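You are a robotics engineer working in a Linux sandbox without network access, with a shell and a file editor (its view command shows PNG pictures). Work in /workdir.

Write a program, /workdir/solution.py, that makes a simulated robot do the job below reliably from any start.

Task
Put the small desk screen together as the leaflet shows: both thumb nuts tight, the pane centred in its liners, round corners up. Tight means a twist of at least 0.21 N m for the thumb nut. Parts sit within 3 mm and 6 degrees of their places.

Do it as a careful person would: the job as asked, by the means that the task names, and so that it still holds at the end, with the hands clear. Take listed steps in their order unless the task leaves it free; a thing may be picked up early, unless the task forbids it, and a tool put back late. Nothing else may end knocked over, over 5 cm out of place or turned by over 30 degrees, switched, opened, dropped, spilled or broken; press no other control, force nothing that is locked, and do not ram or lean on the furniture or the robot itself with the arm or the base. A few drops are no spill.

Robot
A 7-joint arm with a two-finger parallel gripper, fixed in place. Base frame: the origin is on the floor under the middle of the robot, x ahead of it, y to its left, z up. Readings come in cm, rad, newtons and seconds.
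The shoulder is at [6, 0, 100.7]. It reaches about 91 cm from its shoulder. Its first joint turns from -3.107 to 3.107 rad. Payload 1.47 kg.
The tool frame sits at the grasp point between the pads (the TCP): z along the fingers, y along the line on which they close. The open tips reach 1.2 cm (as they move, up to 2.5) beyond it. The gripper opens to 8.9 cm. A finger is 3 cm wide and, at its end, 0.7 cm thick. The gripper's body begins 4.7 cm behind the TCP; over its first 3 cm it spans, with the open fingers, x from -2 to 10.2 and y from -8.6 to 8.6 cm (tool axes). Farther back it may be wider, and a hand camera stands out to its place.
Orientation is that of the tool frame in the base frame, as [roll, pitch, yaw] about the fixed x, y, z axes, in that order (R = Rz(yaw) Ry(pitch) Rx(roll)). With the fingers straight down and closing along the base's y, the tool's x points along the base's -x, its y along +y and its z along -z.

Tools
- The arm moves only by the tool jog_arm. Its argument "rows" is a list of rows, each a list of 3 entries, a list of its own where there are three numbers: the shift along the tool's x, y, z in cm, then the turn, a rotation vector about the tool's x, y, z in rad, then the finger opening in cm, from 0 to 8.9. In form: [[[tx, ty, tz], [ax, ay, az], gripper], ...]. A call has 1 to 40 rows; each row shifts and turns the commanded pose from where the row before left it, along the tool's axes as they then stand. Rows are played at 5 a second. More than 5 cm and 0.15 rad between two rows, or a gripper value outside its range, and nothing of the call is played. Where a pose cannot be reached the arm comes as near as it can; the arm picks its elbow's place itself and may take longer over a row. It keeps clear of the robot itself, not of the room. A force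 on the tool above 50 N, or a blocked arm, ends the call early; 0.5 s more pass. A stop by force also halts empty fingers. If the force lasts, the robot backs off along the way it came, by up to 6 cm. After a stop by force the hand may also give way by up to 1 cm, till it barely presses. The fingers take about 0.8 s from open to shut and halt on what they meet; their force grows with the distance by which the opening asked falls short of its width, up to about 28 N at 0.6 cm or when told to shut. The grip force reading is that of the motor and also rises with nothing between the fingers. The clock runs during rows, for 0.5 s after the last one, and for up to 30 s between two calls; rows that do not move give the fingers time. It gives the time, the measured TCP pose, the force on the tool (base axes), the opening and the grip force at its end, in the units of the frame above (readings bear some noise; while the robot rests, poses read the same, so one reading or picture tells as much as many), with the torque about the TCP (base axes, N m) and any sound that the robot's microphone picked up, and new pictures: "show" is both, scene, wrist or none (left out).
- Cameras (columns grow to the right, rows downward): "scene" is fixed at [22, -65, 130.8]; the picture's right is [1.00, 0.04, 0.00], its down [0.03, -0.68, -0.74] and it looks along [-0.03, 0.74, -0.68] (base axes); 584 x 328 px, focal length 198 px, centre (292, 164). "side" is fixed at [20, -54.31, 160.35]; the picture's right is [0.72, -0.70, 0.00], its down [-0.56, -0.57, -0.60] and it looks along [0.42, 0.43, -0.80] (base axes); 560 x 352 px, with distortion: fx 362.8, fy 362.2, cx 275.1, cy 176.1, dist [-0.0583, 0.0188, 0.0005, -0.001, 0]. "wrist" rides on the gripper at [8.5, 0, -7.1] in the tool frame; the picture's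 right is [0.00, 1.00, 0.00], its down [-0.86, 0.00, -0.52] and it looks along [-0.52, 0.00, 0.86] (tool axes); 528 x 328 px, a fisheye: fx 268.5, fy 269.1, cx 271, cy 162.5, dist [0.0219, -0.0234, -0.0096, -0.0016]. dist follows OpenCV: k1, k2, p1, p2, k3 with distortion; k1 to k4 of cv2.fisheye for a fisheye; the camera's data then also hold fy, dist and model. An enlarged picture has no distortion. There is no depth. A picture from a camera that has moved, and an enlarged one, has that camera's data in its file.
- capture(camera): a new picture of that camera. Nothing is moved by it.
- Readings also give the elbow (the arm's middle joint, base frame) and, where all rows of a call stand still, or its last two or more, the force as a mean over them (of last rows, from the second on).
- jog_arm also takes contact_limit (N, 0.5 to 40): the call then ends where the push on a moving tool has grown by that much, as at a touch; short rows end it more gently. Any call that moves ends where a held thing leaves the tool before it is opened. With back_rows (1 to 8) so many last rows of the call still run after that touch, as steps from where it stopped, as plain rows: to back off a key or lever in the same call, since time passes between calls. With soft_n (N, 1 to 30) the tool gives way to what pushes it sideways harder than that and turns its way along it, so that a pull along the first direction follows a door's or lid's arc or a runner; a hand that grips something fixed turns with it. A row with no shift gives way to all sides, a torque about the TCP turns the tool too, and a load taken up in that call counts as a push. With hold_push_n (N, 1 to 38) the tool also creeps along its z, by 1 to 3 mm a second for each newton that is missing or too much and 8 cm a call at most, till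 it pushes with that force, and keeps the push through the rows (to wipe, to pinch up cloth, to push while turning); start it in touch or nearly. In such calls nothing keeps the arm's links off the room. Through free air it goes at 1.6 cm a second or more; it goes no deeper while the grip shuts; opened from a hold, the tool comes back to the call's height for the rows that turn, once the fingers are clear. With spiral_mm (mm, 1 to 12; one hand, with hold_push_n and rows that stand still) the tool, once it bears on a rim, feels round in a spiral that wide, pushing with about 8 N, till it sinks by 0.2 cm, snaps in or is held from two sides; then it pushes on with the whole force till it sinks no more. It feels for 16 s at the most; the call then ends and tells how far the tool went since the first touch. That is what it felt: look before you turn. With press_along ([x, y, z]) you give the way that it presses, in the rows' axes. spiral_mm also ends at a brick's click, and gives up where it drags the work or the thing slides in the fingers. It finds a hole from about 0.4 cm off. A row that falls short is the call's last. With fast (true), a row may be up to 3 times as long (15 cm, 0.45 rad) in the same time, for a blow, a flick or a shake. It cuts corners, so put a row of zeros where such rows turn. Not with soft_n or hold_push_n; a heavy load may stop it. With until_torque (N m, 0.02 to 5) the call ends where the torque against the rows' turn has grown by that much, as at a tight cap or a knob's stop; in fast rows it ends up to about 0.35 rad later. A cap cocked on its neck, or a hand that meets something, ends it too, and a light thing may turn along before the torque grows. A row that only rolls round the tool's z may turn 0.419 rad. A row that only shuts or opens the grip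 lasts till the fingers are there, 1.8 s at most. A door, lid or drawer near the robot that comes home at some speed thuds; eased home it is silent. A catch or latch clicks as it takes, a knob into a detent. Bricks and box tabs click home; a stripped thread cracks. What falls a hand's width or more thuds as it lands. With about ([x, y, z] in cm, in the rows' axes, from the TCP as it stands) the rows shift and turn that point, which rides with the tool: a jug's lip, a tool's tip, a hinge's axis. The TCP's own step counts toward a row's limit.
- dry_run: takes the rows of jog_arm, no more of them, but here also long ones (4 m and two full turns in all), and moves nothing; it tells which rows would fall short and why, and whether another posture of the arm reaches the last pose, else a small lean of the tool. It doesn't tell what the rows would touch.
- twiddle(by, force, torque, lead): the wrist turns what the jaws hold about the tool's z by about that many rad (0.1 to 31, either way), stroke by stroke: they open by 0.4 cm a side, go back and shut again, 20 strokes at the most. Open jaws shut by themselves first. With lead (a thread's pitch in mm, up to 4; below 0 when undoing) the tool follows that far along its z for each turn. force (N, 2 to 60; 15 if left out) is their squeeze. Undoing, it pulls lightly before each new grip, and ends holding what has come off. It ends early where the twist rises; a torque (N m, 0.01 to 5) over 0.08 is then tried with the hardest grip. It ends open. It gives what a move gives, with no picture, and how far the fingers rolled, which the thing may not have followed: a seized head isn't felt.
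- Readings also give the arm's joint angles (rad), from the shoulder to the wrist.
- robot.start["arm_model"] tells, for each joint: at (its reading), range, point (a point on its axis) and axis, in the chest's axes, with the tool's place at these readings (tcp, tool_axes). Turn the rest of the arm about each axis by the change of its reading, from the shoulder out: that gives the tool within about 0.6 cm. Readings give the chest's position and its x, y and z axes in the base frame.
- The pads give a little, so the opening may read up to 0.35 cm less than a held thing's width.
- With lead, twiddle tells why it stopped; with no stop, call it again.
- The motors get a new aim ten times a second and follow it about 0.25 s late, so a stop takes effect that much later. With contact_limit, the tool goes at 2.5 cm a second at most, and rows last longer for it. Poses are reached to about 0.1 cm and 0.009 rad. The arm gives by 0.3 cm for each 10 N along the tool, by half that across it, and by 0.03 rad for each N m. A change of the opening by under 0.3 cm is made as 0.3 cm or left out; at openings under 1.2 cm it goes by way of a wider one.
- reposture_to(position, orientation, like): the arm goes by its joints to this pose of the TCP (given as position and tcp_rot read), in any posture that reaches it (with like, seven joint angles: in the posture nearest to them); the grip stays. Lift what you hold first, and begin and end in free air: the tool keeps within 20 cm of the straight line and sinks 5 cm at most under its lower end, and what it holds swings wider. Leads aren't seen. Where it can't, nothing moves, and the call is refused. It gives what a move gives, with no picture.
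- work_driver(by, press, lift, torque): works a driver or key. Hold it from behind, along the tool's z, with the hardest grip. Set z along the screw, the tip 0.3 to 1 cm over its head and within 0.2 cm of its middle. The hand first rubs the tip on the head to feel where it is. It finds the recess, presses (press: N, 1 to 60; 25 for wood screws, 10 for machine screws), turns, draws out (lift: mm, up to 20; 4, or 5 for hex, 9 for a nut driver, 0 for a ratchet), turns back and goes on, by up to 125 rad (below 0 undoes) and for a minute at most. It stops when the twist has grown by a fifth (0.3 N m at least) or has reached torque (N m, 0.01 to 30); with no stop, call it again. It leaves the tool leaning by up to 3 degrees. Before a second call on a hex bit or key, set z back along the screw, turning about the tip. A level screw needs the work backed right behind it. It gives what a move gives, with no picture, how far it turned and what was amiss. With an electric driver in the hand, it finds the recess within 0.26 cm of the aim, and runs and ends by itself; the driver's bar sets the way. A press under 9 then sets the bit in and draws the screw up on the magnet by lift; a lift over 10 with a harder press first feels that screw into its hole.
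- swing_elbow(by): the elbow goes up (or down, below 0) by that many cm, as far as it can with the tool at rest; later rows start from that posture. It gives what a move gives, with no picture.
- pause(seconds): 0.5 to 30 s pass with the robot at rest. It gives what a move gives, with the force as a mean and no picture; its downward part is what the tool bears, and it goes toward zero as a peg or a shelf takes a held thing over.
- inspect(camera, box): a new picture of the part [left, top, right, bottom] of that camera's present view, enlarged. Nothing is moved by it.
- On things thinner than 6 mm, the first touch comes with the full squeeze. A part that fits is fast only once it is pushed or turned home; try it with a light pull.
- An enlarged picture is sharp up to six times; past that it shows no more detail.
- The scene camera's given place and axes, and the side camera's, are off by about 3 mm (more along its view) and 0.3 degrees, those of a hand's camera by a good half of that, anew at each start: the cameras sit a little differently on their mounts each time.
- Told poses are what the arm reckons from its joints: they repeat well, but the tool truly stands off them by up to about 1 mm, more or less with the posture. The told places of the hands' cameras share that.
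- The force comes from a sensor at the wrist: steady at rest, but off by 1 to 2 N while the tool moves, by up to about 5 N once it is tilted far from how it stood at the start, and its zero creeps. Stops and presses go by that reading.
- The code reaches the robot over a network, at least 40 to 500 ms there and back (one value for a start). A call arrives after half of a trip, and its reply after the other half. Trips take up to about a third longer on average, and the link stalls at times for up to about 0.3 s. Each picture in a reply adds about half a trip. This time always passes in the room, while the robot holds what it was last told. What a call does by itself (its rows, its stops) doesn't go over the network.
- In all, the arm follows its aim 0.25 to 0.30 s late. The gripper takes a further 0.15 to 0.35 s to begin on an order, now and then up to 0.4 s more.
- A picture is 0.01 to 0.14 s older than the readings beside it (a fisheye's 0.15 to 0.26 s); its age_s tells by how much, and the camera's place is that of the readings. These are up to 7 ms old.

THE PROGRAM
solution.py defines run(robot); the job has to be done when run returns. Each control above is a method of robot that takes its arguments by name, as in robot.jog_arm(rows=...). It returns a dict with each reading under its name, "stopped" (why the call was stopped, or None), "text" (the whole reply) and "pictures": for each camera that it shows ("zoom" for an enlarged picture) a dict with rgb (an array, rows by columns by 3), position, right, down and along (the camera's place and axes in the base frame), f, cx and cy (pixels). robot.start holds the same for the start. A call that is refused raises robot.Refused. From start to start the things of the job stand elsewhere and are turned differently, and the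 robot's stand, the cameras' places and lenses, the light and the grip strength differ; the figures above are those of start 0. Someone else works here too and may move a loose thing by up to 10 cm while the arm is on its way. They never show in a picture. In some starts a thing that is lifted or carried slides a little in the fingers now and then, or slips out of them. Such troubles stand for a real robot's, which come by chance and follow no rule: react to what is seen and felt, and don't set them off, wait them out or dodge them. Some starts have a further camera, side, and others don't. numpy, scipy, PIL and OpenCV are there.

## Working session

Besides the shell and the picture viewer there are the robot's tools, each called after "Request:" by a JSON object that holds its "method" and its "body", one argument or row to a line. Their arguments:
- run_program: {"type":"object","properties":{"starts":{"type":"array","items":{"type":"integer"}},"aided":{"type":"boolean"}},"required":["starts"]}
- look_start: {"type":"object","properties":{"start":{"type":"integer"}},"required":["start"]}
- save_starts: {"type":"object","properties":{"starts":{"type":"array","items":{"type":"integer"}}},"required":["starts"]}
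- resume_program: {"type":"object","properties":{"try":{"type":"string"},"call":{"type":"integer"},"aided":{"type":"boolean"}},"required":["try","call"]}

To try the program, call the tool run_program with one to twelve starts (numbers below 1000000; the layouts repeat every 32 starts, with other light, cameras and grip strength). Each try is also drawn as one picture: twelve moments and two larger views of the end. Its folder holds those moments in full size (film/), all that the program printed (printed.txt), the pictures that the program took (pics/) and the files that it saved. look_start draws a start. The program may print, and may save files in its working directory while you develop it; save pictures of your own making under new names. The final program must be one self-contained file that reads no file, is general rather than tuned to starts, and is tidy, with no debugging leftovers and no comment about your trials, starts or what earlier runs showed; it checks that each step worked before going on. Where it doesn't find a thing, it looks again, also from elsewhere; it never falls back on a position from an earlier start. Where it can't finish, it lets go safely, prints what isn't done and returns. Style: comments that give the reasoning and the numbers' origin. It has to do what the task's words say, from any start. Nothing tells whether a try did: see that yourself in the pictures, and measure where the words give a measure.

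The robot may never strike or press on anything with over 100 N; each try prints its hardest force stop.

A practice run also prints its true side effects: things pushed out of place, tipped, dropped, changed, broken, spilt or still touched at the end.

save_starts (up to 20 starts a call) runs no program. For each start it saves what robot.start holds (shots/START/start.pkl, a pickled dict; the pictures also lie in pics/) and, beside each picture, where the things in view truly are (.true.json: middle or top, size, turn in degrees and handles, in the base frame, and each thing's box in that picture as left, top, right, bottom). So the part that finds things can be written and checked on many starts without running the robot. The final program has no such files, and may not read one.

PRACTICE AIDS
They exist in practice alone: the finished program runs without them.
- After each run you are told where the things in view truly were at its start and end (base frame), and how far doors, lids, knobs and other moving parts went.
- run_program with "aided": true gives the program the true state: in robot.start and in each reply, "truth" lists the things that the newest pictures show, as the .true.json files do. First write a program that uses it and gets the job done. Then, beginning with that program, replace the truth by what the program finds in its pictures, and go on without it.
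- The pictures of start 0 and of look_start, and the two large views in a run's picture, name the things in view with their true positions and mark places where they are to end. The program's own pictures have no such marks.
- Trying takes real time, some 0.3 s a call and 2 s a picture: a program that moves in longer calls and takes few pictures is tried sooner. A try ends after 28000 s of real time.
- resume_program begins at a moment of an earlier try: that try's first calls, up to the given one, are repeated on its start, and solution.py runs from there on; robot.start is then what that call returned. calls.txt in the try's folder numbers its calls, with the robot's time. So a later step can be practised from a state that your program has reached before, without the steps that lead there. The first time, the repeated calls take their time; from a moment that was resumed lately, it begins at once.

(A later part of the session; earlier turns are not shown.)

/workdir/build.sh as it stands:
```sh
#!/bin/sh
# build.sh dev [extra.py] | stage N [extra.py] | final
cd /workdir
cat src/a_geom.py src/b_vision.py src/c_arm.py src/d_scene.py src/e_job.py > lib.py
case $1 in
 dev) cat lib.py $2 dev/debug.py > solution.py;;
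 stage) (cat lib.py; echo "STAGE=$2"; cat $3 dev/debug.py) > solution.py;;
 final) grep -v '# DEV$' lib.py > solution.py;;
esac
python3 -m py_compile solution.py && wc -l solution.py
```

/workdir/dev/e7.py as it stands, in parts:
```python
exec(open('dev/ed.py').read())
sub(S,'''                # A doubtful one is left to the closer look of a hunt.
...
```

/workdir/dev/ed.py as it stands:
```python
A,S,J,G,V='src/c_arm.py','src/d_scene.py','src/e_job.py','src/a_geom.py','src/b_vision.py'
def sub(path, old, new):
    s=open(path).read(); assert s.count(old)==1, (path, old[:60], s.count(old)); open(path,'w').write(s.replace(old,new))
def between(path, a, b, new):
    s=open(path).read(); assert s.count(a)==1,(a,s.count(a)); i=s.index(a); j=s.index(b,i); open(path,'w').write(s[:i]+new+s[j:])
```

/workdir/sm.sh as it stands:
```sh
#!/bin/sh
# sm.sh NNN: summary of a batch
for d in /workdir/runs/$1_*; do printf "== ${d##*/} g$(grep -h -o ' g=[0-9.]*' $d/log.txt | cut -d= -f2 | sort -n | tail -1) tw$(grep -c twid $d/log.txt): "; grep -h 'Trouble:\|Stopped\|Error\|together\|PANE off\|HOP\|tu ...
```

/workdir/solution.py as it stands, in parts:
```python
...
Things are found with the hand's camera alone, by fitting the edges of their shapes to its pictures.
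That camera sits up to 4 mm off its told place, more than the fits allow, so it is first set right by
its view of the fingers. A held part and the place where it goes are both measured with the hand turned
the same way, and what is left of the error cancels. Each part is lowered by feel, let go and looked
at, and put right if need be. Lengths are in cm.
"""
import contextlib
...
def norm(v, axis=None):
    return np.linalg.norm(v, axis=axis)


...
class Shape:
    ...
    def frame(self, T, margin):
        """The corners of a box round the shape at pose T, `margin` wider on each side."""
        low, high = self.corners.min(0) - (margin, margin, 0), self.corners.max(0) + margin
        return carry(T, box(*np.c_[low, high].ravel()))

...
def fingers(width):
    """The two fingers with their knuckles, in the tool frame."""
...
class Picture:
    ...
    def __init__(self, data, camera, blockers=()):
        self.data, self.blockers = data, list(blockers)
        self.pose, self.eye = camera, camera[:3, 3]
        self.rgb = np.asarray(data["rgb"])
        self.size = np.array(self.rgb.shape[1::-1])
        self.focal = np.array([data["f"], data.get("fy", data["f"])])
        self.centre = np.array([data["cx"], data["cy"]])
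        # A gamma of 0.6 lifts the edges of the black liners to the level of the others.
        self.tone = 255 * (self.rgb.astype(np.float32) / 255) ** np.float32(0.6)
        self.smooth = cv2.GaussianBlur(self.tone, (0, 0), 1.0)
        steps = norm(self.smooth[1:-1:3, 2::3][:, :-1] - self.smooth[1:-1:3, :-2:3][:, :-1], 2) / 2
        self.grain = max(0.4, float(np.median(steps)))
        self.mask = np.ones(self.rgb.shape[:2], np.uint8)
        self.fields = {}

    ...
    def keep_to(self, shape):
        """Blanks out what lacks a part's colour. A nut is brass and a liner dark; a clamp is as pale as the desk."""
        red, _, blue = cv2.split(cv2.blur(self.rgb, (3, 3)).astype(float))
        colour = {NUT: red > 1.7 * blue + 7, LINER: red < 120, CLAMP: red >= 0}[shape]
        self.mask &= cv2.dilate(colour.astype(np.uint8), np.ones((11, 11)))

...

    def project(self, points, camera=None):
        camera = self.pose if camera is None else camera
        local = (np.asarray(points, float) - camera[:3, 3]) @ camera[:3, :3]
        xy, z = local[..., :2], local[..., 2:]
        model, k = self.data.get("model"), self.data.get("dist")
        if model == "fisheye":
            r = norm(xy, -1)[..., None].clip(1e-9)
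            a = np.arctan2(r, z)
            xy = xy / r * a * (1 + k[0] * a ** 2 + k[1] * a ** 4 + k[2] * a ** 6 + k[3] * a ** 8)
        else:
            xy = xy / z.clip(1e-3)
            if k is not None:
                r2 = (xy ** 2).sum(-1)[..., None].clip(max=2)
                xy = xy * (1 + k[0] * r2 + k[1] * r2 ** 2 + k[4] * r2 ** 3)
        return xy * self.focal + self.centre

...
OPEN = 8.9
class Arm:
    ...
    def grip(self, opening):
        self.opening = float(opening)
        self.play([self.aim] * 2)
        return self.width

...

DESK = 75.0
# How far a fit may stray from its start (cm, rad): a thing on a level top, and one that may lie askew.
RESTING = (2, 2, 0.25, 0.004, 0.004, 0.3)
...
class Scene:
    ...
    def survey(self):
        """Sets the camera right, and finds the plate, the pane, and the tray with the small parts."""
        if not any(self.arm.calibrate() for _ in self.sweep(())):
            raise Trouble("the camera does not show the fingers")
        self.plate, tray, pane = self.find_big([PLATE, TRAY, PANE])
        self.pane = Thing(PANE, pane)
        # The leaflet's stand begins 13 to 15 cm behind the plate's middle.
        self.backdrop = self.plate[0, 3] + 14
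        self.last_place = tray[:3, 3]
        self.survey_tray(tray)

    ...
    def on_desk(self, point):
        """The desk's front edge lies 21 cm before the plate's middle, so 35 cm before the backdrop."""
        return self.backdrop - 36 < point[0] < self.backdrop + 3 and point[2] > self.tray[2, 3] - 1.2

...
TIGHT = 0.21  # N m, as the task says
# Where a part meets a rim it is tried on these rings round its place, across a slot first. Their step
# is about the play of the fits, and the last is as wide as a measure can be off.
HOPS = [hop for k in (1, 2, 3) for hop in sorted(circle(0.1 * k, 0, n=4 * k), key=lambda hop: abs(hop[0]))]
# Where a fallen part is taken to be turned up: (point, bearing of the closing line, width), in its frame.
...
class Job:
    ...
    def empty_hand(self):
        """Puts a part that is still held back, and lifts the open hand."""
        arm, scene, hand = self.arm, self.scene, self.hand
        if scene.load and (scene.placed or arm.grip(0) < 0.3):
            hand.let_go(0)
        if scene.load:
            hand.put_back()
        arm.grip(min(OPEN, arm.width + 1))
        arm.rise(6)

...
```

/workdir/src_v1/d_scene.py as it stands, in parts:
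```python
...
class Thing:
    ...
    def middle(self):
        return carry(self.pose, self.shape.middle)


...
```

Request:
{"method": "run_program", "body": {
  "starts": [15,52,64,65,67,72,73,76,80,81,87,92]
}}

```text
start 15: the program ran to its end; ended at 988 s after 311 calls; force stops 0; side effects: none; picture: runs/028_start15/film.png
truly, at the start (base frame, cm): screen foot plate middle [65.4, -6.5, 76.5], turned 69.0 degrees; screen clamp middle [70.5, 34.5, 78.6], turned -85.0 degrees; clamp liner middle [60.5, 37.0, 77.6], turned -79.0 degrees; screen clamp middle [70.3, 25.5, 78.6], turned -96.0 degrees; clamp liner middle [60.4, 32.0, 77.6], turned -111.0 degrees; frosted pane middle [58.4, -33.9, 84.7], turned -2.0 degrees; thumb nut middle [60.3, 26.5, 76.2], turned -91.0 degrees; thumb nut middle [60.2, 21.3, 76.2], turned -91.0 degrees
truly, at the end (base frame, cm): screen foot plate middle [65.4, -6.5, 76.5], turned 69.0 degrees; screen clamp middle [69.1, 2.8, 79.0], turned 69.0 degrees; clamp liner middle [59.7, -14.9, 80.8], turned 69.0 degrees; screen clamp middle [62.0, -15.9, 79.0], turned 69.0 degrees; clamp liner middle [66.7, 3.7, 80.8], turned 69.0 degrees; frosted pane middle [63.2, -5.7, 87.5], turned 69.0 degrees; thumb nut middle [65.0, -17.1, 77.4], turned -11.0 degrees; thumb nut middle [72.1, 1.6, 77.4], turned -12.0 degrees
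truly, parts that move: spray trigger turns from 0 (shut) to 19 (open) degrees: -0 at the start, -0 to -0 on the way, -0 at the end

start 52: the program ran to its end; ended at 1163 s after 302 calls; force stops 0; side effects: none; picture: runs/028_start52/film.png
truly, at the start (base frame, cm): screen foot plate middle [70.4, -20.0, 76.5], turned 79.0 degrees; screen clamp middle [73.4, 22.8, 78.6], turned -83.0 degrees; clamp liner middle [63.3, 25.0, 77.6], turned -77.0 degrees; screen clamp middle [73.5, 13.8, 78.6], turned -94.0 degrees; clamp liner middle [63.4, 20.0, 77.6], turned -109.0 degrees; frosted pane middle [72.0, -50.5, 84.7], turned -19.0 degrees; thumb nut middle [63.5, 14.5, 76.2], turned -89.0 degrees; thumb nut middle [63.5, 9.3, 76.2], turned -89.0 degrees; parts tray middle [69.9, 17.1, 75.5], turned -89.0 degrees
truly, at the end (base frame, cm): screen foot plate middle [70.3, -20.0, 76.5], turned 79.0 degrees; screen clamp middle [72.2, -10.2, 79.0], turned 79.0 degrees; clamp liner middle [65.9, -29.3, 80.8], turned 79.0 degrees; screen clamp middle [68.4, -29.9, 79.0], turned 79.0 degrees; clamp liner middle [69.8, -9.6, 80.8], turned 79.0 degrees; frosted pane middle [67.9, -19.5, 87.5], turned -101.0 degrees; thumb nut middle [75.6, -10.8, 77.4], turned 4.0 degrees; thumb nut middle [71.6, -30.5, 77.4], turned 70.0 degrees
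truly, parts that move: spray trigger turns from 0 (shut) to 19 (open) degrees: -0 at the start, -0 to -0 on the way, -0 at the end; spray nozzle turns from 0 (shut) to 90 (open) degrees: 0 at the start, 0 to 0 on the way, 0 at the end

start 64: the program ran to its end; ended at 1018 s after 290 calls; force stops 0; side effects: none; picture: runs/028_start64/film.png
truly, at the start (base frame, cm): screen foot plate middle [67.2, -21.6, 76.5], turned -65.0 degrees; screen clamp middle [71.8, 20.1, 78.6], turned -84.0 degrees; clamp liner middle [61.8, 22.3, 77.6], turned -78.0 degrees; screen clamp middle [71.9, 11.1, 78.6], turned -95.0 degrees; clamp liner middle [61.8, 17.3, 77.6], turned -110.0 degrees; frosted pane middle [62.0, -48.5, 84.7], turned 4.0 degrees; thumb nut middle [61.9, 11.8, 76.2], turned -90.0 degrees; thumb nut middle [61.9, 6.6, 76.2], turned -90.0 degrees
truly, at the end (base frame, cm): screen foot plate middle [67.1, -21.6, 76.5], turned -65.0 degrees; screen clamp middle [71.3, -30.7, 79.0], turned -65.0 degrees; clamp liner middle [65.1, -11.6, 80.8], turned 115.0 degrees; screen clamp middle [62.8, -12.6, 79.0], turned -65.0 degrees; clamp liner middle [73.5, -29.6, 80.8], turned 115.0 degrees; frosted pane middle [69.2, -20.5, 87.5], turned -65.0 degrees; thumb nut middle [68.3, -32.1, 77.4], turned 38.0 degrees; thumb nut middle [59.8, -14.0, 77.4], turned 105.0 degrees; pane stand middle [62.0, -48.5, 77.2], turned -86.0 degrees; leaflet middle [91.7, -13.9, 88.3], turned -91.0 degrees
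truly, parts that move: spray trigger turns from 0 (shut) to 19 (open) degrees: -0 at the start, -0 to -0 on the way, -0 at the end; spray nozzle turns from 0 (shut) to 90 (open) degrees: 0 at the start, 0 to 0 on the way, 0 at the end

start 65: the program ran to its end; ended at 943 s after 282 calls; force stops 0; side effects: none; picture: runs/028_start65/film.png
truly, at the start (base frame, cm): screen foot plate middle [69.5, -16.5, 76.5], turned 77.0 degrees; screen clamp middle [67.8, 26.0, 78.6], turned -83.0 degrees; clamp liner middle [57.8, 28.1, 77.6], turned -77.0 degrees; screen clamp middle [67.9, 17.0, 78.6], turned -94.0 degrees; clamp liner middle [57.8, 23.1, 77.6], turned -109.0 degrees; frosted pane middle [62.5, -47.2, 84.7], turned 0.0 degrees; thumb nut middle [57.9, 17.6, 76.2], turned -89.0 degrees; thumb nut middle [58.0, 12.4, 76.2], turned -89.0 degrees; parts tray middle [64.4, 20.2, 75.5], turned -89.0 degrees
truly, at the end (base frame, cm): screen foot plate middle [69.5, -16.5, 76.5], turned 77.0 degrees; screen clamp middle [71.9, -6.8, 79.0], turned 77.0 degrees; clamp liner middle [64.9, -25.8, 80.8], turned 77.0 degrees; screen clamp middle [67.4, -26.4, 79.0], turned 77.0 degrees; clamp liner middle [69.4, -6.3, 80.8], turned 77.0 degrees; frosted pane middle [67.0, -16.0, 87.5], turned 77.0 degrees; thumb nut middle [75.0, -7.6, 77.4], turned 0.0 degrees; thumb nut middle [70.5, -27.0, 77.4], turned 62.0 degrees
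truly, parts that move: spray trigger turns from 0 (shut) to 19 (open) degrees: -0 at the start, -0 to -0 on the way, -0 at the end; spray nozzle turns from 0 (shut) to 90 (open) degrees: 0 at the start, 0 to 0 on the way, 0 at the end

start 67: the program ran to its end; ended at 962 s after 280 calls; force stops 0; side effects: none; picture: runs/028_start67/film.png
truly, at the start (base frame, cm): screen foot plate middle [66.2, -14.0, 76.5], turned 115.0 degrees; screen clamp middle [68.2, 25.7, 78.6], turned -81.0 degrees; clamp liner middle [58.1, 27.4, 77.6], turned -75.0 degrees; screen clamp middle [68.7, 16.6, 78.6], turned -92.0 degrees; clamp liner middle [58.4, 22.4, 77.6], turned -107.0 degrees; frosted pane middle [68.7, -48.4, 84.7], turned -22.0 degrees; thumb nut middle [58.7, 16.9, 76.2], turned -87.0 degrees; thumb nut middle [59.0, 11.7, 76.2], turned -87.0 degrees
truly, at the end (base frame, cm): screen foot plate middle [66.1, -14.1, 76.5], turned 115.0 degrees; screen clamp middle [62.1, -4.9, 79.0], turned 115.0 degrees; clamp liner middle [68.1, -24.1, 80.8], turned 114.0 degrees; screen clamp middle [70.4, -23.1, 79.0], turned 115.0 degrees; clamp liner middle [59.8, -5.9, 80.8], turned 115.0 degrees; frosted pane middle [64.0, -15.1, 87.5], turned -66.0 degrees; thumb nut middle [65.0, -3.6, 77.4], turned 40.0 degrees; thumb nut middle [73.4, -21.7, 77.4], turned 102.0 degrees; pane stand middle [68.7, -48.4, 77.2], turned -112.0 degrees
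truly, parts that move: spray trigger turns from 0 (shut) to 19 (open) degrees: -0 at the start, -0 to -0 on the way, -0 at the end; spray nozzle turns from 0 (shut) to 90 (open) degrees: 0 at the start, 0 to 0 on the way, 0 at the end

start 72: the program ran to its end; ended at 952 s after 288 calls; force stops 0; side effects: none; picture: runs/028_start72/film.png
truly, at the start (base frame, cm): screen foot plate middle [58.2, -23.0, 76.5], turned -135.0 degrees; screen clamp middle [59.9, 19.0, 78.6], turned -62.0 degrees; clamp liner middle [49.8, 17.3, 77.6], turned -56.0 degrees; screen clamp middle [63.3, 10.6, 78.6], turned -73.0 degrees; clamp liner middle [51.6, 12.7, 77.6], turned -88.0 degrees; frosted pane middle [61.2, -50.4, 84.7], turned -6.0 degrees; thumb nut middle [53.7, 7.6, 76.2], turned -68.0 degrees; thumb nut middle [55.7, 2.8, 76.2], turned -68.0 degrees; parts tray middle [58.8, 12.3, 75.5], turned -68.0 degrees
truly, at the end (base frame, cm): screen foot plate middle [58.2, -23.0, 76.5], turned -135.0 degrees; screen clamp middle [65.2, -15.8, 79.0], turned -135.0 degrees; clamp liner middle [66.9, -17.6, 80.8], turned 45.0 degrees; screen clamp middle [51.1, -30.0, 79.0], turned -135.0 degrees; clamp liner middle [52.9, -31.8, 80.8], turned 46.0 degrees; frosted pane middle [59.8, -24.8, 87.5], turned 45.0 degrees; thumb nut middle [48.7, -27.7, 77.4], turned 81.0 degrees; thumb nut middle [62.8, -13.5, 77.4], turned 29.0 degrees; parts tray middle [58.8, 12.3, 75.5], turned -68.0 degrees; leaflet middle [87.8, -13.1, 88.3], turned -87.0 degrees
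truly, parts that move: spray trigger turns from 0 (shut) to 19 (open) degrees: -0 at the start, -0 to -0 on the way, -0 at the end; spray nozzle turns from 0 (shut) to 90 (open) degrees: 0 at the start, 0 to 0 on the way, 0 at the end

start 73: the program ran to its end; ended at 1027 s after 280 calls; force stops 0; side effects: none; picture: runs/028_start73/film.png
truly, at the start (base frame, cm): screen foot plate middle [69.4, -16.2, 76.5], turned -105.0 degrees; screen clamp middle [69.1, 25.2, 78.6], turned -84.0 degrees; clamp liner middle [59.0, 27.5, 77.6], turned -78.0 degrees; screen clamp middle [69.1, 16.2, 78.6], turned -95.0 degrees; clamp liner middle [59.1, 22.5, 77.6], turned -110.0 degrees; frosted pane middle [61.6, -47.1, 84.7], turned -16.0 degrees; thumb nut middle [59.1, 17.0, 76.2], turned -90.0 degrees; thumb nut middle [59.1, 11.8, 76.2], turned -90.0 degrees; parts tray middle [65.6, 19.5, 75.5], turned -90.0 degrees
truly, at the end (base frame, cm): screen foot plate middle [69.4, -16.2, 76.5], turned -105.0 degrees; screen clamp middle [66.6, -25.8, 79.0], turned -105.0 degrees; clamp liner middle [74.2, -7.2, 80.8], turned 75.0 degrees; screen clamp middle [71.8, -6.5, 79.0], turned -105.0 degrees; clamp liner middle [69.0, -26.4, 80.8], turned 75.0 degrees; frosted pane middle [71.6, -16.8, 87.5], turned 75.0 degrees; thumb nut middle [63.5, -24.9, 77.4], turned -2.0 degrees; thumb nut middle [68.7, -5.6, 77.4], turned 65.0 degrees; leaflet middle [92.2, -14.6, 88.3], turned -91.0 degrees; parts tray middle [65.6, 19.5, 75.5], turned -90.0 degrees; pane stand middle [61.6, -47.1, 77.2], turned -106.0 degrees
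truly, parts that move: spray trigger turns from 0 (shut) to 19 (open) degrees: -0 at the start, -0 to -0 on the way, -0 at the end; spray nozzle turns from 0 (shut) to 90 (open) degrees: 0 at the start, 0 to 0 on the way, 0 at the end

start 76: the program ran to its end; ended at 965 s after 304 calls; force stops 0; side effects: none; picture: runs/028_start76/film.png
truly, at the start (base frame, cm): screen foot plate middle [69.4, -14.9, 76.5], turned -98.0 degrees; screen clamp middle [71.5, 26.3, 78.6], turned -83.0 degrees; clamp liner middle [61.5, 28.4, 77.6], turned -77.0 degrees; screen clamp middle [71.6, 17.2, 78.6], turned -94.0 degrees; clamp liner middle [61.5, 23.4, 77.6], turned -109.0 degrees; frosted pane middle [58.6, -45.8, 84.7], turned -2.0 degrees; thumb nut middle [61.6, 17.9, 76.2], turned -89.0 degrees; thumb nut middle [61.7, 12.7, 76.2], turned -89.0 degrees
truly, at the end (base frame, cm): screen foot plate middle [69.3, -14.9, 76.5], turned -98.0 degrees; screen clamp middle [67.9, -24.8, 79.0], turned -98.0 degrees; clamp liner middle [73.3, -5.3, 80.8], turned 82.0 degrees; screen clamp middle [70.8, -5.0, 79.0], turned -98.0 degrees; clamp liner middle [70.3, -25.2, 80.8], turned 82.0 degrees; frosted pane middle [71.8, -15.3, 87.5], turned -98.0 degrees; thumb nut middle [64.5, -24.3, 77.4], turned 8.0 degrees; thumb nut middle [67.4, -4.5, 77.4], turned 61.0 degrees; leaflet middle [92.7, -13.6, 88.3], turned -86.0 degrees; pane stand middle [58.6, -45.8, 77.2], turned -92.0 degrees
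truly, parts that move: spray trigger turns from 0 (shut) to 19 (open) degrees: -0 at the start, -0 to -0 on the way, -0 at the end; spray nozzle turns from 0 (shut) to 90 (open) degrees: 0 at the start, 0 to 0 on the way, 0 at the end

start 80: the program ran to its end; ended at 940 s after 278 calls; force stops 0; side effects: none; picture: runs/028_start80/film.png
truly, at the start (base frame, cm): screen foot plate middle [71.4, -10.6, 76.5], turned 82.0 degrees; screen clamp middle [68.8, 31.5, 78.6], turned -72.0 degrees; clamp liner middle [58.5, 31.6, 77.6], turned -66.0 degrees; screen clamp middle [70.6, 22.7, 78.6], turned -83.0 degrees; clamp liner middle [59.5, 26.7, 77.6], turned -98.0 degrees; frosted pane middle [67.7, -40.6, 84.7], turned 28.0 degrees; thumb nut middle [60.7, 21.4, 76.2], turned -78.0 degrees; thumb nut middle [61.8, 16.3, 76.2], turned -78.0 degrees; pane stand middle [67.7, -40.6, 77.2], turned -62.0 degrees
truly, at the end (base frame, cm): screen foot plate middle [71.4, -10.6, 76.5], turned 82.0 degrees; screen clamp middle [72.9, -0.7, 79.0], turned 82.0 degrees; clamp liner middle [67.7, -20.1, 80.8], turned 82.0 degrees; screen clamp middle [70.2, -20.5, 79.0], turned 82.0 degrees; clamp liner middle [70.4, -0.4, 80.8], turned 82.0 degrees; frosted pane middle [69.0, -10.4, 87.5], turned 82.0 degrees; thumb nut middle [73.4, -21.0, 77.4], turned 16.0 degrees; thumb nut middle [76.1, -1.2, 77.4], turned -10.0 degrees; leaflet middle [92.1, -7.6, 88.3], turned -91.0 degrees
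truly, parts that move: spray trigger turns from 0 (shut) to 19 (open) degrees: -0 at the start, -0 to -0 on the way, -0 at the end

start 81: the program ran to its end; ended at 953 s after 283 calls; force stops 0; side effects: none; picture: runs/028_start81/film.png
truly, at the start (base frame, cm): screen foot plate middle [66.2, -2.8, 76.5], turned -88.0 degrees; screen clamp middle [69.3, 39.8, 78.6], turned -79.0 degrees; clamp liner middle [59.1, 41.1, 77.6], turned -73.0 degrees; screen clamp middle [70.1, 30.8, 78.6], turned -90.0 degrees; clamp liner middle [59.6, 36.1, 77.6], turned -105.0 degrees; frosted pane middle [64.4, -33.2, 84.7], turned 16.0 degrees; thumb nut middle [60.0, 30.7, 76.2], turned -85.0 degrees; thumb nut middle [60.5, 25.5, 76.2], turned -85.0 degrees
truly, at the end (base frame, cm): screen foot plate middle [66.1, -2.8, 76.5], turned -88.0 degrees; screen clamp middle [66.4, -12.9, 79.0], turned -88.0 degrees; clamp liner middle [68.2, 7.2, 80.8], turned 92.0 degrees; screen clamp middle [65.6, 7.2, 79.0], turned -88.0 degrees; clamp liner middle [69.0, -12.8, 80.8], turned 92.0 degrees; frosted pane middle [68.6, -2.7, 87.5], turned 92.0 degrees; thumb nut middle [63.2, -12.9, 77.4], turned 24.0 degrees; thumb nut middle [62.3, 7.1, 77.4], turned 87.0 degrees; pane stand middle [64.4, -33.2, 77.2], turned -74.0 degrees; leaflet middle [92.6, 1.8, 88.3], turned -83.0 degrees
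truly, parts that move: spray trigger turns from 0 (shut) to 19 (open) degrees: -0 at the start, -0 to -0 on the way, -0 at the end

start 87: the program ran to its end; ended at 996 s after 283 calls; force stops 0; side effects: none; picture: runs/028_start87/film.png
truly, at the start (base frame, cm): screen foot plate middle [69.8, -4.7, 76.5], turned -101.0 degrees; screen clamp middle [70.1, 36.0, 78.6], turned -87.0 degrees; clamp liner middle [60.2, 38.7, 77.6], turned -81.0 degrees; screen clamp middle [69.7, 27.0, 78.6], turned -98.0 degrees; clamp liner middle [60.0, 33.7, 77.6], turned -113.0 degrees; frosted pane middle [65.9, -37.9, 84.7], turned 19.0 degrees; thumb nut middle [59.7, 28.3, 76.2], turned -93.0 degrees; thumb nut middle [59.5, 23.1, 76.2], turned -93.0 degrees; parts tray middle [66.3, 30.4, 75.5], turned -93.0 degrees
truly, at the end (base frame, cm): screen foot plate middle [69.8, -4.7, 76.5], turned -101.0 degrees; screen clamp middle [67.9, -14.6, 79.0], turned -101.0 degrees; clamp liner middle [74.1, 4.7, 80.8], turned 79.0 degrees; screen clamp middle [71.7, 5.1, 79.0], turned -101.0 degrees; clamp liner middle [70.3, -15.0, 80.8], turned 79.0 degrees; frosted pane middle [72.2, -5.3, 87.5], turned 79.0 degrees; thumb nut middle [64.6, -13.9, 77.4], turned 29.0 degrees; thumb nut middle [68.4, 5.7, 77.4], turned 11.0 degrees; leaflet middle [91.7, 2.8, 88.3], turned -89.0 degrees; parts tray middle [66.3, 30.4, 75.5], turned -93.0 degrees
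truly, parts that move: spray trigger turns from 0 (shut) to 19 (open) degrees: -0 at the start, -0 to -0 on the way, -0 at the end; spray nozzle turns from 0 (shut) to 90 (open) degrees: 0 at the start, 0 to 0 on the way, 0 at the end

start 92: the program ran to its end; ended at 1141 s after 296 calls; force stops 0; side effects: none; picture: runs/028_start92/film.png
truly, at the start (base frame, cm): screen foot plate middle [71.3, -11.8, 76.5], turned 92.0 degrees; screen clamp middle [68.2, 30.5, 78.6], turned -86.0 degrees; clamp liner middle [58.3, 33.1, 77.6], turned -80.0 degrees; screen clamp middle [67.9, 21.5, 78.6], turned -97.0 degrees; clamp liner middle [58.1, 28.1, 77.6], turned -112.0 degrees; frosted pane middle [59.5, -39.1, 84.7], turned 3.0 degrees; thumb nut middle [57.9, 22.6, 76.2], turned -92.0 degrees; thumb nut middle [57.8, 17.4, 76.2], turned -92.0 degrees; parts tray middle [64.5, 24.9, 75.5], turned -92.0 degrees
truly, at the end (base frame, cm): screen foot plate middle [71.2, -11.8, 76.5], turned 92.0 degrees; screen clamp middle [70.8, -1.9, 79.0], turned 92.0 degrees; clamp liner middle [69.2, -21.9, 80.8], turned 92.0 degrees; screen clamp middle [71.6, -21.8, 79.0], turned 92.0 degrees; clamp liner middle [68.3, -2.0, 80.8], turned 92.0 degrees; frosted pane middle [68.7, -11.9, 87.5], turned 92.0 degrees; thumb nut middle [74.2, -1.7, 77.4], turned 13.0 degrees; thumb nut middle [74.9, -21.7, 77.4], turned 72.0 degrees; pane stand middle [59.5, -39.1, 77.2], turned -87.0 degrees; leaflet middle [91.3, -7.0, 88.3], turned -95.0 degrees
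truly, parts that move: spray trigger turns from 0 (shut) to 19 (open) degrees: -0 at the start, -0 to -0 on the way, -0 at the end; spray nozzle turns from 0 (shut) to 90 (open) degrees: 0 at the start, 0 to 0 on the way, 0 at the end
```

```bash
cd /workdir; ./sm.sh 028; cat runs/028_start64/printed.txt | tail -5; for d in runs/028_*; do printf "${d##*start}: "; grep twid $d/log.txt | sed "s/.*'fingers rolled: //; s/strokes: //; s/stopped: the twist.*/STOP/" | tr -d "']" | grep -n STOP | tr '\n' ';'; echo; done
```

```text
== 028_start15 g21.6 tw46: 0.1 0.0 [Trouble: the thumb nut is not where it was seen.] 0.0 0.1 -0.1 -0.2 -0.1 [ PANE off [-0.16, -0.0, 0.14]] [ PANE off [0.01, 0.16, 0.35]] [ PANE off [-0.01, -0.01, 0.14]] [The screen is put together.] 
== 028_start52 g21.3 tw46: 0.1 0.1 -0.1 0.0 -0.2 -0.1 -0.1 [ PANE off [-0.21, -0.13, 0.07]] [ PANE off [-0.0, -0.21, 0.02]] [The screen is put together.] 
== 028_start64 g28.4 tw46: 0.1 0.1 0.0 0.0 -0.2 -0.1 0.0 [ PANE off [-0.1, -0.02, 0.11]] [The screen is put together.] 
== 028_start65 g28.6 tw46: 0.1 0.1 -0.0 0.1 -0.3 -0.1 0.1 [ PANE off [-0.03, -0.09, 0.05]] [The screen is put together.] 
== 028_start67 g28.7 tw46: 0.1 0.1 -0.0 0.0 -0.1 -0.2 -0.0 [ PANE off [-0.1, 0.0, 0.14]] [The screen is put together.] 
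== 028_start72 g24.7 tw46: 0.1 0.1 -0.1 -0.0 -0.1 -0.1 0.0 [ PANE off [0.14, 0.01, 0.08]] [The screen is put together.] 
== 028_start73 g28.4 tw46: 0.1 0.2 -0.0 0.1 -0.1 -0.1 0.2 [ PANE off [0.01, -0.06, 0.11]] [The screen is put together.] 
== 028_start76 g28.5 tw46: 0.4 0.2 0.0 0.0 -0.2 0.0 -0.0 [ PANE off [0.06, 0.14, 0.04]] [The screen is put together.] 
== 028_start80 g28.6 tw46: 0.1 0.1 -0.0 0.3 -0.1 0.0 0.1 [ PANE off [-0.1, 0.19, 0.28]] [The screen is put together.] 
== 028_start81 g22.8 tw46: 0.1 0.2 -0.0 -0.0 -0.2 -0.2 0.0 [ PANE off [0.05, -0.03, 0.08]] [The screen is put together.] 
== 028_start87 g28.2 tw46: 0.1 0.1 -0.0 0.0 -0.1 -0.1 -0.1 [ PANE off [-0.05, -0.03, 0.06]] [The screen is put together.] 
== 028_start92 g28.4 tw46: 0.1 2.0 0.1 -0.1 -0.1 -0.1 -0.1 0.0 [ PANE off [0.06, 0.02, 0.08]] [The screen is put together.] 
15: 22:0.175, 2, STOP;45:0.035, 2, STOP;
52: 22:0.768, 2, STOP;23:0.192, 2, STOP;45:0.192, 2, STOP;46:0.017, 2, STOP;
64: 22:0.192, 2, STOP;23:0.017, 2, STOP;45:0.175, 2, STOP;46:0.192, 2, STOP;
65: 22:0.175, 2, STOP;23:0.367, 2, STOP;45:0.175, 2, STOP;46:0.367, 2, STOP;
67: 22:0.175, 2, STOP;23:0.017, 2, STOP;45:0.017, 2, STOP;46:0.017, 2, STOP;
72: 22:0.192, 2, STOP;23:0.297, 2, STOP;45:0.541, 2, STOP;46:0.017, 2, STOP;
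73: 22:0.175, 2, STOP;23:0.297, 2, STOP;45:0.297, 2, STOP;46:0.367, 2, STOP;
76: 22:0.192, 2, STOP;23:0.367, 2, STOP;45:0.175, 2, STOP;46:0.244, 2, STOP;
80: 22:0.175, 2, STOP;23:0.017, 2, STOP;45:0.646, 2, STOP;46:0.017, 2, STOP;
81: 22:0.541, 2, STOP;23:0.628, 2, STOP;45:0.646, 2, STOP;46:0.175, 2, STOP;
87: 22:0.175, 2, STOP;23:0.367, 2, STOP;45:0.471, 2, STOP;46:0.017, 2, STOP;
92: 22:0.349, 2, STOP;23:0.017, 2, STOP;45:0.175, 2, STOP;46:0.017, 2, STOP;
```

View /workdir/runs/028_start72/film.png

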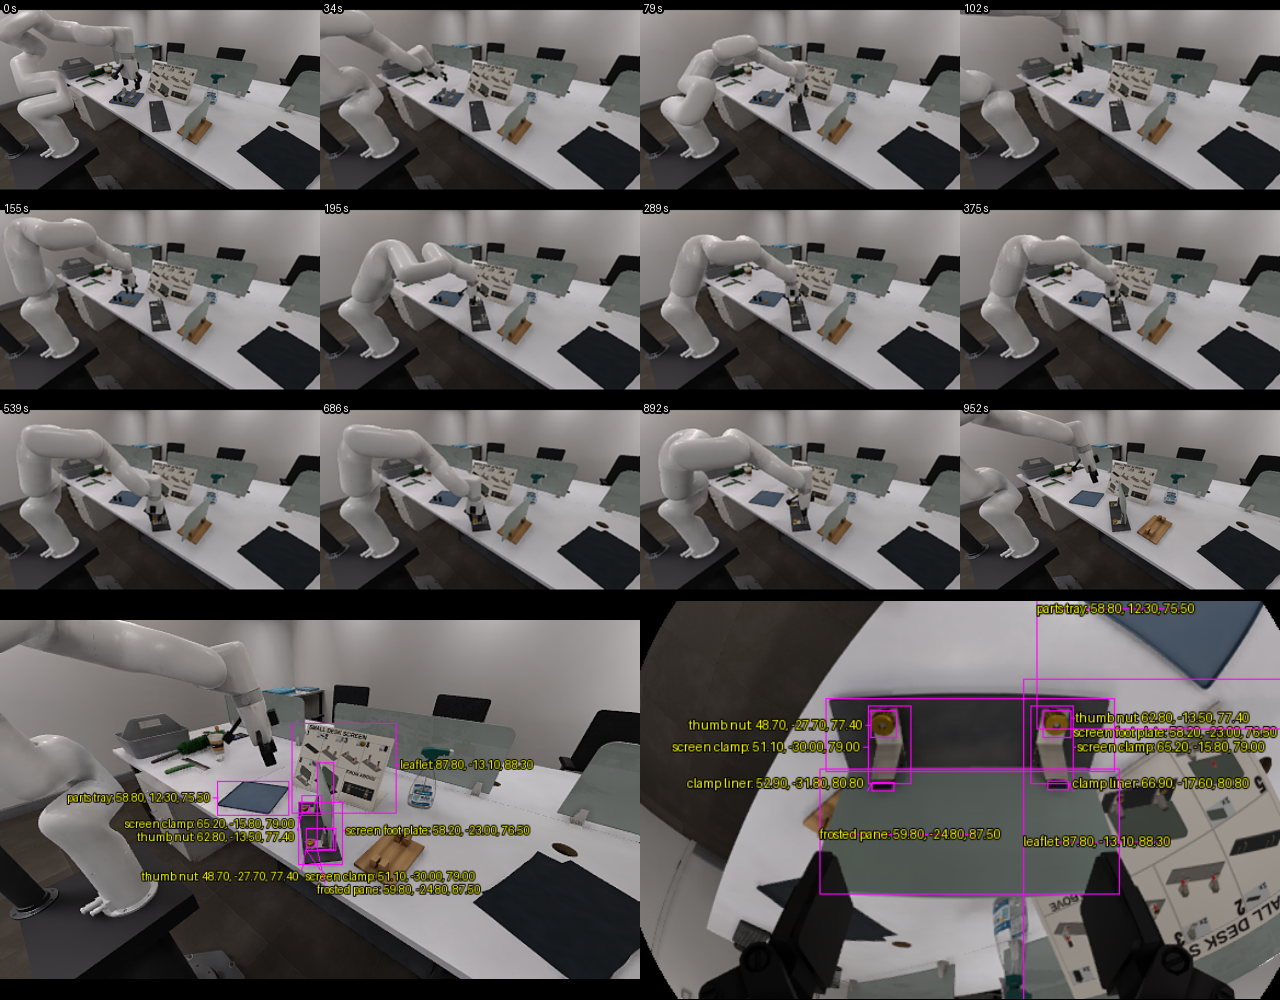

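```bash
cd /workdir && grep -h 'SEATED\|OWN\|undo\|REDO' runs/025_start15/log.txt | cut -c1-170; echo; grep -h 'SEATED\|OWN\|undo\|REDO' runs/025_start49/log.txt | cut -c1-170;  grep twid runs/028_start15/log.txt | sed -n '19,23p;42,46p' | sed 's/{.*}//' | cut -c1-260
```

```text
SEATED (66.0, [65.0, -17.1, 77.4], 69.0)
OWN zero -0.01 shut [-0.08, 0.13, -0.02] [-0.4 -0.7 -0.1] 20.7 (66.0, [65.0, -17.1, 77.4], 69.0)
OWN 0 tq 0.10 0.04 [ 0.3 -0.1 -0.3] q7 -2.52 (64.0, 69.0)
OWN 1 tq 0.16 0.06 [-0.4  0.2  0.1] q7 -2.41 (59.0, 69.0)
OWN 2 tq 0.24 0.11 [-0.2 -0.2  0. ] q7 -2.30 (56.0, 69.0)
OWN 3 tq 0.13 0.05 [-1.  -0.1  0.7] q7 -2.20 (56.0, 69.0)
OWN 4 tq 0.10 -0.02 [ 0.  -1.8  0.5] q7 -2.09 (55.0, 69.0)
OWN 5 tq 0.05 -0.02 [-2.2 -1.4  0.8] q7 -1.97 (55.0, 69.0)
OWN 6 tq 0.18 0.11 [-2.7  2.   1.2] q7 -1.87 (55.0, 69.0)
OWN 7 tq 0.17 0.06 [-0.3 -1.7  0.3] q7 -1.76 (55.0, 69.0)
OWN 8 tq 0.16 0.07 [-2.2  0.1  0.2] q7 -1.66 (55.0, 69.0)
OWN 9 tq 0.08 0.04 [-3.8 -0.3  1.3] q7 -1.54 (55.0, 69.0)
OWN 10 tq 0.03 0.01 [-2.8  2.6  1.4] q7 -1.43 (55.0, 69.0)
OWN 11 tq 0.19 0.12 [-2.8  1.6  0.5] q7 -1.33 (55.0, 69.0)
OWN open (55.0, [65.0, -17.1, 77.4], 69.0)
undo None (127.0, [65.0, -17.1, 77.4], 69.0)
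REDO 0.25 None (55.0, [65.0, -17.1, 77.4], 69.0)
REDO 0.25 the twist at the wrist rose to the torque asked for (55.0, [65.0, -17.1, 77.4], 69.0)
undo None (127.0, [65.0, -17.1, 77.4], 69.0)
REDO 0.23 None (55.0, [65.0, -17.1, 77.4], 69.0)
REDO 0.23 the twist at the wrist rose to the torque asked for (54.0, [65.0, -17.1, 77.4], 69.0)
OWN zero 0.0 shut [-0.05, 0.15, 0.0] [-1.8 -2.   0.5] 21.3 (54.0, [65.0, -17.1, 77.4], 69.0)
OWN 0 tq 0.10 0.06 [-0.1 -2.3  0. ] q7 -2.52 (54.0, 69.0)
OWN 1 tq -0.02 -0.05 [-1.1 -2.8  0.2] q7 -2.41 (54.0, 69.0)
OWN 2 tq 0.26 0.14 [-1.  -2.8  0.2] q7 -2.30 (54.0, 69.0)
OWN open (54.0, [65.0, -17.1, 77.4], 69.0)

SEATED (91.0, [62.4, 7.0, 77.4], -88.0)
OWN zero 0.01 shut [0.08, -0.01, 0.01] [-0.2 -1.1  0.6] 23.5 (91.0, [62.4, 7.0, 77.4], -88.0)
OWN 0 tq 0.13 0.01 [ 0.2 -0.9  0.8] q7 -2.45 (87.0, -88.0)
OWN 1 tq 0.19 0.07 [ 1.4 -0.5  0.4] q7 -2.35 (82.0, -88.0)
OWN 2 tq 0.24 0.14 [ 0.9 -0.8  0.9] q7 -2.24 (78.0, -88.0)
OWN 3 tq 0.19 0.14 [ 1.2 -0.2  0.9] q7 -2.13 (78.0, -88.0)
OWN 4 tq 0.15 0.03 [-0.3 -0.7  1. ] q7 -2.02 (77.0, -88.0)
OWN 5 tq 0.05 -0.09 [ 0.3 -0.9  1.1] q7 -1.91 (77.0, -88.0)
OWN 6 tq 0.18 0.13 [ 2.1 -0.4  0.8] q7 -1.81 (77.0, -88.0)
OWN 7 tq 0.22 0.11 [-2.2 -0.2  1.1] q7 -1.70 (77.0, -88.0)
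OWN 8 tq 0.15 0.06 [-1.2 -2.1  2.5] q7 -1.58 (77.0, -88.0)
OWN 9 tq 0.07 0.03 [-4.3 -0.3  2.7] q7 -1.48 (77.0, -88.0)
OWN 10 tq 0.01 -0.07 [-2.7 -3.6  0.5] q7 -1.36 (77.0, -88.0)
OWN 11 tq 0.24 0.14 [1.3 0.  0.4] q7 -1.26 (77.0, -88.0)
OWN open (76.0, [62.4, 7.0, 77.4], -88.0)
undo None (149.0, [62.3, 7.0, 77.4], -88.0)
REDO 0.25 None (78.0, [62.3, 7.0, 77.4], -88.0)
REDO 0.25 the twist at the wrist rose to the torque asked for (78.0, [62.3, 7.0, 77.4], -88.0)
undo None (138.0, [62.3, 7.0, 77.4], -88.0)
REDO 0.23 None (78.0, [62.3, 7.0, 77.4], -88.0)
REDO 0.23 the twist at the wrist rose to the torque asked for (77.0, [62.3, 7.0, 77.4], -88.0)
OWN zero 0.0 shut [0.14, -0.03, -0.07] [-0.6 -2.5  0.1] 23.8 (77.0, [62.3, 7.0, 77.4], -88.0)
OWN 0 tq 0.10 0.03 [-1.5 -0.7  0.8] q7 -2.45 (77.0, -88.0)
OWN 1 tq 0.01 -0.07 [ 0.1 -1.6  0.3] q7 -2.34 (77.0, -88.0)
OWN 2 tq 0.28 0.20 [ 0.4 -3.4  0.5] q7 -2.23 (77.0, -88.0)
OWN open (77.0, [62.3, 7.0, 77.4], -88.0)
  #136 twid n=0  t=413.6 p=[65.02, -17.0, 79.87] F=[0.5, 0.0, -0.2] T=[0.01, 0.06, -0.01] w=4.2 g=0.1 q3,7=-0.4,0.1,-1.0 ['mean force: [0.56, 0.01, -0.11]', 'fingers rolled: 1.798', 'strokes: 2']
  #138 twid n=0  t=425.5 p=[64.99, -17.04, 79.82] F=[0.4, 0.1, -0.3] T=[0.0, 0.06, -0.01] w=4.2 g=0.0 q3,7=-0.4,0.1,-1.0 ['mean force: [0.5, 0.14, -0.22]', 'fingers rolled: 1.798', 'strokes: 2']
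  #140 twid n=0  t=437.6 p=[65.0, -17.03, 79.82] F=[0.6, 0.2, -0.4] T=[-0.03, 0.09, -0.01] w=4.2 g=0.1 q3,7=-0.4,0.1,-1.0 ['mean force: [0.63, 0.12, -0.34]', 'fingers rolled: 1.798', 'strokes: 2']
  #142 twid n=0  t=454.8 p=[65.03, -17.0, 79.77] F=[0.5, 0.0, -0.2] T=[-0.01, 0.08, -0.01] w=4.17 g=0.0 q3,7=-0.6,0.4,-2.3 ['mean force: [0.61, 0.08, -0.24]', 'fingers rolled: 0.175', 'strokes: 2', 'stopped: the twist at the wrist rose to the torque asked for'
  #144 twid n=0  t=474.1 p=[65.01, -17.03, 79.75] F=[0.4, 0.1, -0.2] T=[-0.01, 0.05, -0.02] w=4.2 g=0.0 q3,7=-0.3,0.1,-0.9 ['mean force: [0.16, 0.07, -0.06]', 'fingers rolled: 1.798', 'strokes: 3']
  #208 twid n=0  t=739.5 p=[72.07, 1.65, 79.88] F=[0.4, 0.2, 0.3] T=[-0.03, 0.04, 0.01] w=4.2 g=0.1 q3,7=-0.1,0.2,-1.0 ['mean force: [0.43, 0.2, 0.34]', 'fingers rolled: 1.798', 'strokes: 2']
  #210 twid n=0  t=751.6 p=[72.07, 1.68, 79.89] F=[0.4, 0.4, 0.4] T=[-0.08, 0.05, 0.0] w=4.17 g=0.0 q3,7=-0.1,0.2,-1.0 ['mean force: [0.47, 0.33, 0.46]', 'fingers rolled: 1.798', 'strokes: 2']
  #212 twid n=0  t=763.9 p=[72.05, 1.66, 79.85] F=[0.4, 0.3, 0.7] T=[-0.06, 0.05, 0.01] w=4.23 g=0.0 q3,7=-0.1,0.2,-1.0 ['mean force: [0.45, 0.2, 0.43]', 'fingers rolled: 1.798', 'strokes: 2']
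  #214 twid n=0  t=781.3 p=[72.1, 1.65, 79.83] F=[0.4, 0.3, 0.2] T=[-0.06, 0.05, 0.02] w=4.17 g=0.1 q3,7=-0.3,0.4,-2.4 ['mean force: [0.39, 0.23, 0.31]', 'fingers rolled: 0.035', 'strokes: 2', 'stopped: the twist at the wrist rose to the torque asked for']
  #216 twid n=0  t=809.4 p=[72.07, 1.68, 79.81] F=[0.2, 0.3, 0.3] T=[-0.05, 0.01, 0.02] w=4.2 g=0.0 q3,7=-0.2,0.3,-1.8 ['mean force: [0.3, 0.21, 0.36]', 'fingers rolled: 1.798', 'strokes: 4']
```

```bash
cd /workdir && cp -r src src_v5 && cat > dev/e8.py <<'E'
exec(open('dev/ed.py').read())
sub(G,'''That camera sits up to 4 mm off its told place, more than the fits allow, so it is first set right by
its view of the fingers. A held part and the place where it goes are both measured with the hand turned
the same way, and what is left of the error cancels. Each part is lowered by feel, let go and looked
at, and put right if need be. Lengths are in cm.
''','''That camera sits some millimetres off its told place, more than the parts' play allows, so it is first
set right by its view of the fingers. A held part and the place where it goes are both measured with
the hand turned the same way, and what is left of the error cancels. Each part is lowered by feel, let
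go and looked at, and put right if need be. One that was moved or has slipped out is looked for anew,
and stood up if it has fallen over. Lengths are in cm, angles in rad.
''')
between(V,'''        model, k = self.data.get("model")''','''        return xy * self.focal''','''        if self.data.get("model") == "fisheye":
            r, k = norm(xy, -1)[..., None].clip(1e-9), self.data["dist"]
            a = np.arctan2(r, z)
            xy = xy / r * a * (1 + k[0] * a ** 2 + k[1] * a ** 4 + k[2] * a ** 6 + k[3] * a ** 8)
        else:
            xy = xy / z.clip(1e-3)
''')
sub(V,'''        steps = norm(self.smooth''','''        # Most of a picture is plain surface, so its median slope is its noise.
        steps = norm(self.smooth''')
sub(V,'''        """Blanks out what lacks a part's colour. A nut is brass and a liner dark; a clamp is as pale as the desk."""
        red, _, blue = cv2.split(cv2.blur(self.rgb, (3, 3)).astype(float))
''','''        """Blanks out what lies over 5 px from a part's colour.

        Brass has four times as much red as blue, and the other things about as much of each. A liner
        is well under half of full brightness. A clamp is as pale as the desk, so all is kept for it.
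        """
        red, _, blue = cv2.split(cv2.blur(self.rgb, (3, 3)).astype(float))
''')
sub(V,'''    def project(self, points, camera=None):
''','''    def project(self, points, camera=None):
        """Pixels of points in the base frame. A whole view is a fisheye's, an enlarged one undistorted."""
''')
sub(A,'''        self.opening = float(opening)
''','''        self.opening = float(min(opening, OPEN))
''')
sub(J,'arm.grip(min(OPEN, arm.width + 1))','arm.grip(arm.width + 1)')
sub(S,'DESK = 75.0\n',"DESK = 75.0  # a standard desk's height\n")
sub(S,'''        # The leaflet's stand begins 13 to 15 cm behind the plate's middle.
''','''        # The leaflet is propped up a hand's width behind the plate, which is 12 cm deep.
''')
sub(S,'''        """The desk's front edge lies 21 cm before the plate's middle, so 35 cm before the backdrop."""
''','''        """Whether a point is over the work area, the strip of 36 cm between the desk's edge and the leaflet."""
''')
sub(J,'''# Where a part meets a rim it is tried on these rings round its place, across a slot first. Their step
# is about the play of the fits, and the last is as wide as a measure can be off.
''','''# Where a part meets a rim it is tried on these rings round its place, across a slot first. Their step
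# is about a part's play in its place, and the last is as wide as a measure can be off.
''')
E
python3 dev/e8.py; ./build.sh final; awk 'length>120{print FILENAME": "FNR": "length}' solution.py; python3 - <<'E'
import ast,re
src=open('/workdir/solution.py').read(); t=ast.parse(src)
names=set()
for n in ast.walk(t):
    if isinstance(n,(ast.FunctionDef,ast.ClassDef)): names.add(n.name)
    if isinstance(n,ast.Name) and isinstance(n.ctx,ast.Store): names.add(n.id)
    if isinstance(n,ast.Attribute) and isinstance(n.ctx,ast.Store): names.add(n.attr)
for n in sorted(names):
    if len(re.findall(r'\b'+n+r'\b',src))<2: print('unused?',n)
# unused locals / undefined globals
import builtins,symtable
top=symtable.symtable(src,'s','exec'); g={s.get_name() for s in top.get_symbols() if s.is_assigned() or s.is_imported() or s.is_namespace()}
def walk(tb):
    for s in tb.get_symbols():
        if s.is_global() and s.is_referenced() and s.get_name() not in g and not hasattr(builtins,s.get_name()): print('undefined',tb.get_name(),s.get_name())
        if tb.get_type()=='function' and s.is_local() and not s.is_referenced() and s.get_name() not in('_','self','.0') and not any(s.get_name() in [x.get_name() for x in c.get_symbols()] for c in tb.get_children()): print('unused local',tb.get_name(),s.get_name())
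    for c in tb.get_children(): walk(c)
walk(top)
E
grep -n "\.count\|stage\|DEV" solution.py
```

```text
1782 solution.py
solution.py: 1526: 121
unused? run
unused local box y0
unused local box y1
unused local box z0
unused local box z1
unused local prism profile
unused local __init__ normal
unused local __init__ sharp
unused local _seam across
unused local distance points
unused local fingers inner
unused local fingers side
unused local finger_outline width
unused local finger_outline side
unused local scan row
unused local grid step
unused local tilt_to_fit axes
unused local tilt_to_fit middle
unused local turned shape
unused local turned T
unused local search angles
unused local search origin
unused local leaning point
unused local leaning axis
unused local room but
unused local unknown centre
unused local unknown span
unused local examine upright
unused local examine period
unused local fit_hold pitch
unused local put_back middle
unused local fetch grasps
unused local swing height
unused local swing front
unused local put_clamp arm
unused local check_clamp shifts
unused local put_nut arm
unused local put_liner tilt
469:        self.pose, self.share, self.count = T, share, count
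544:    return Fit(fit.pose, fit.share - 0.1, fit.count)
```

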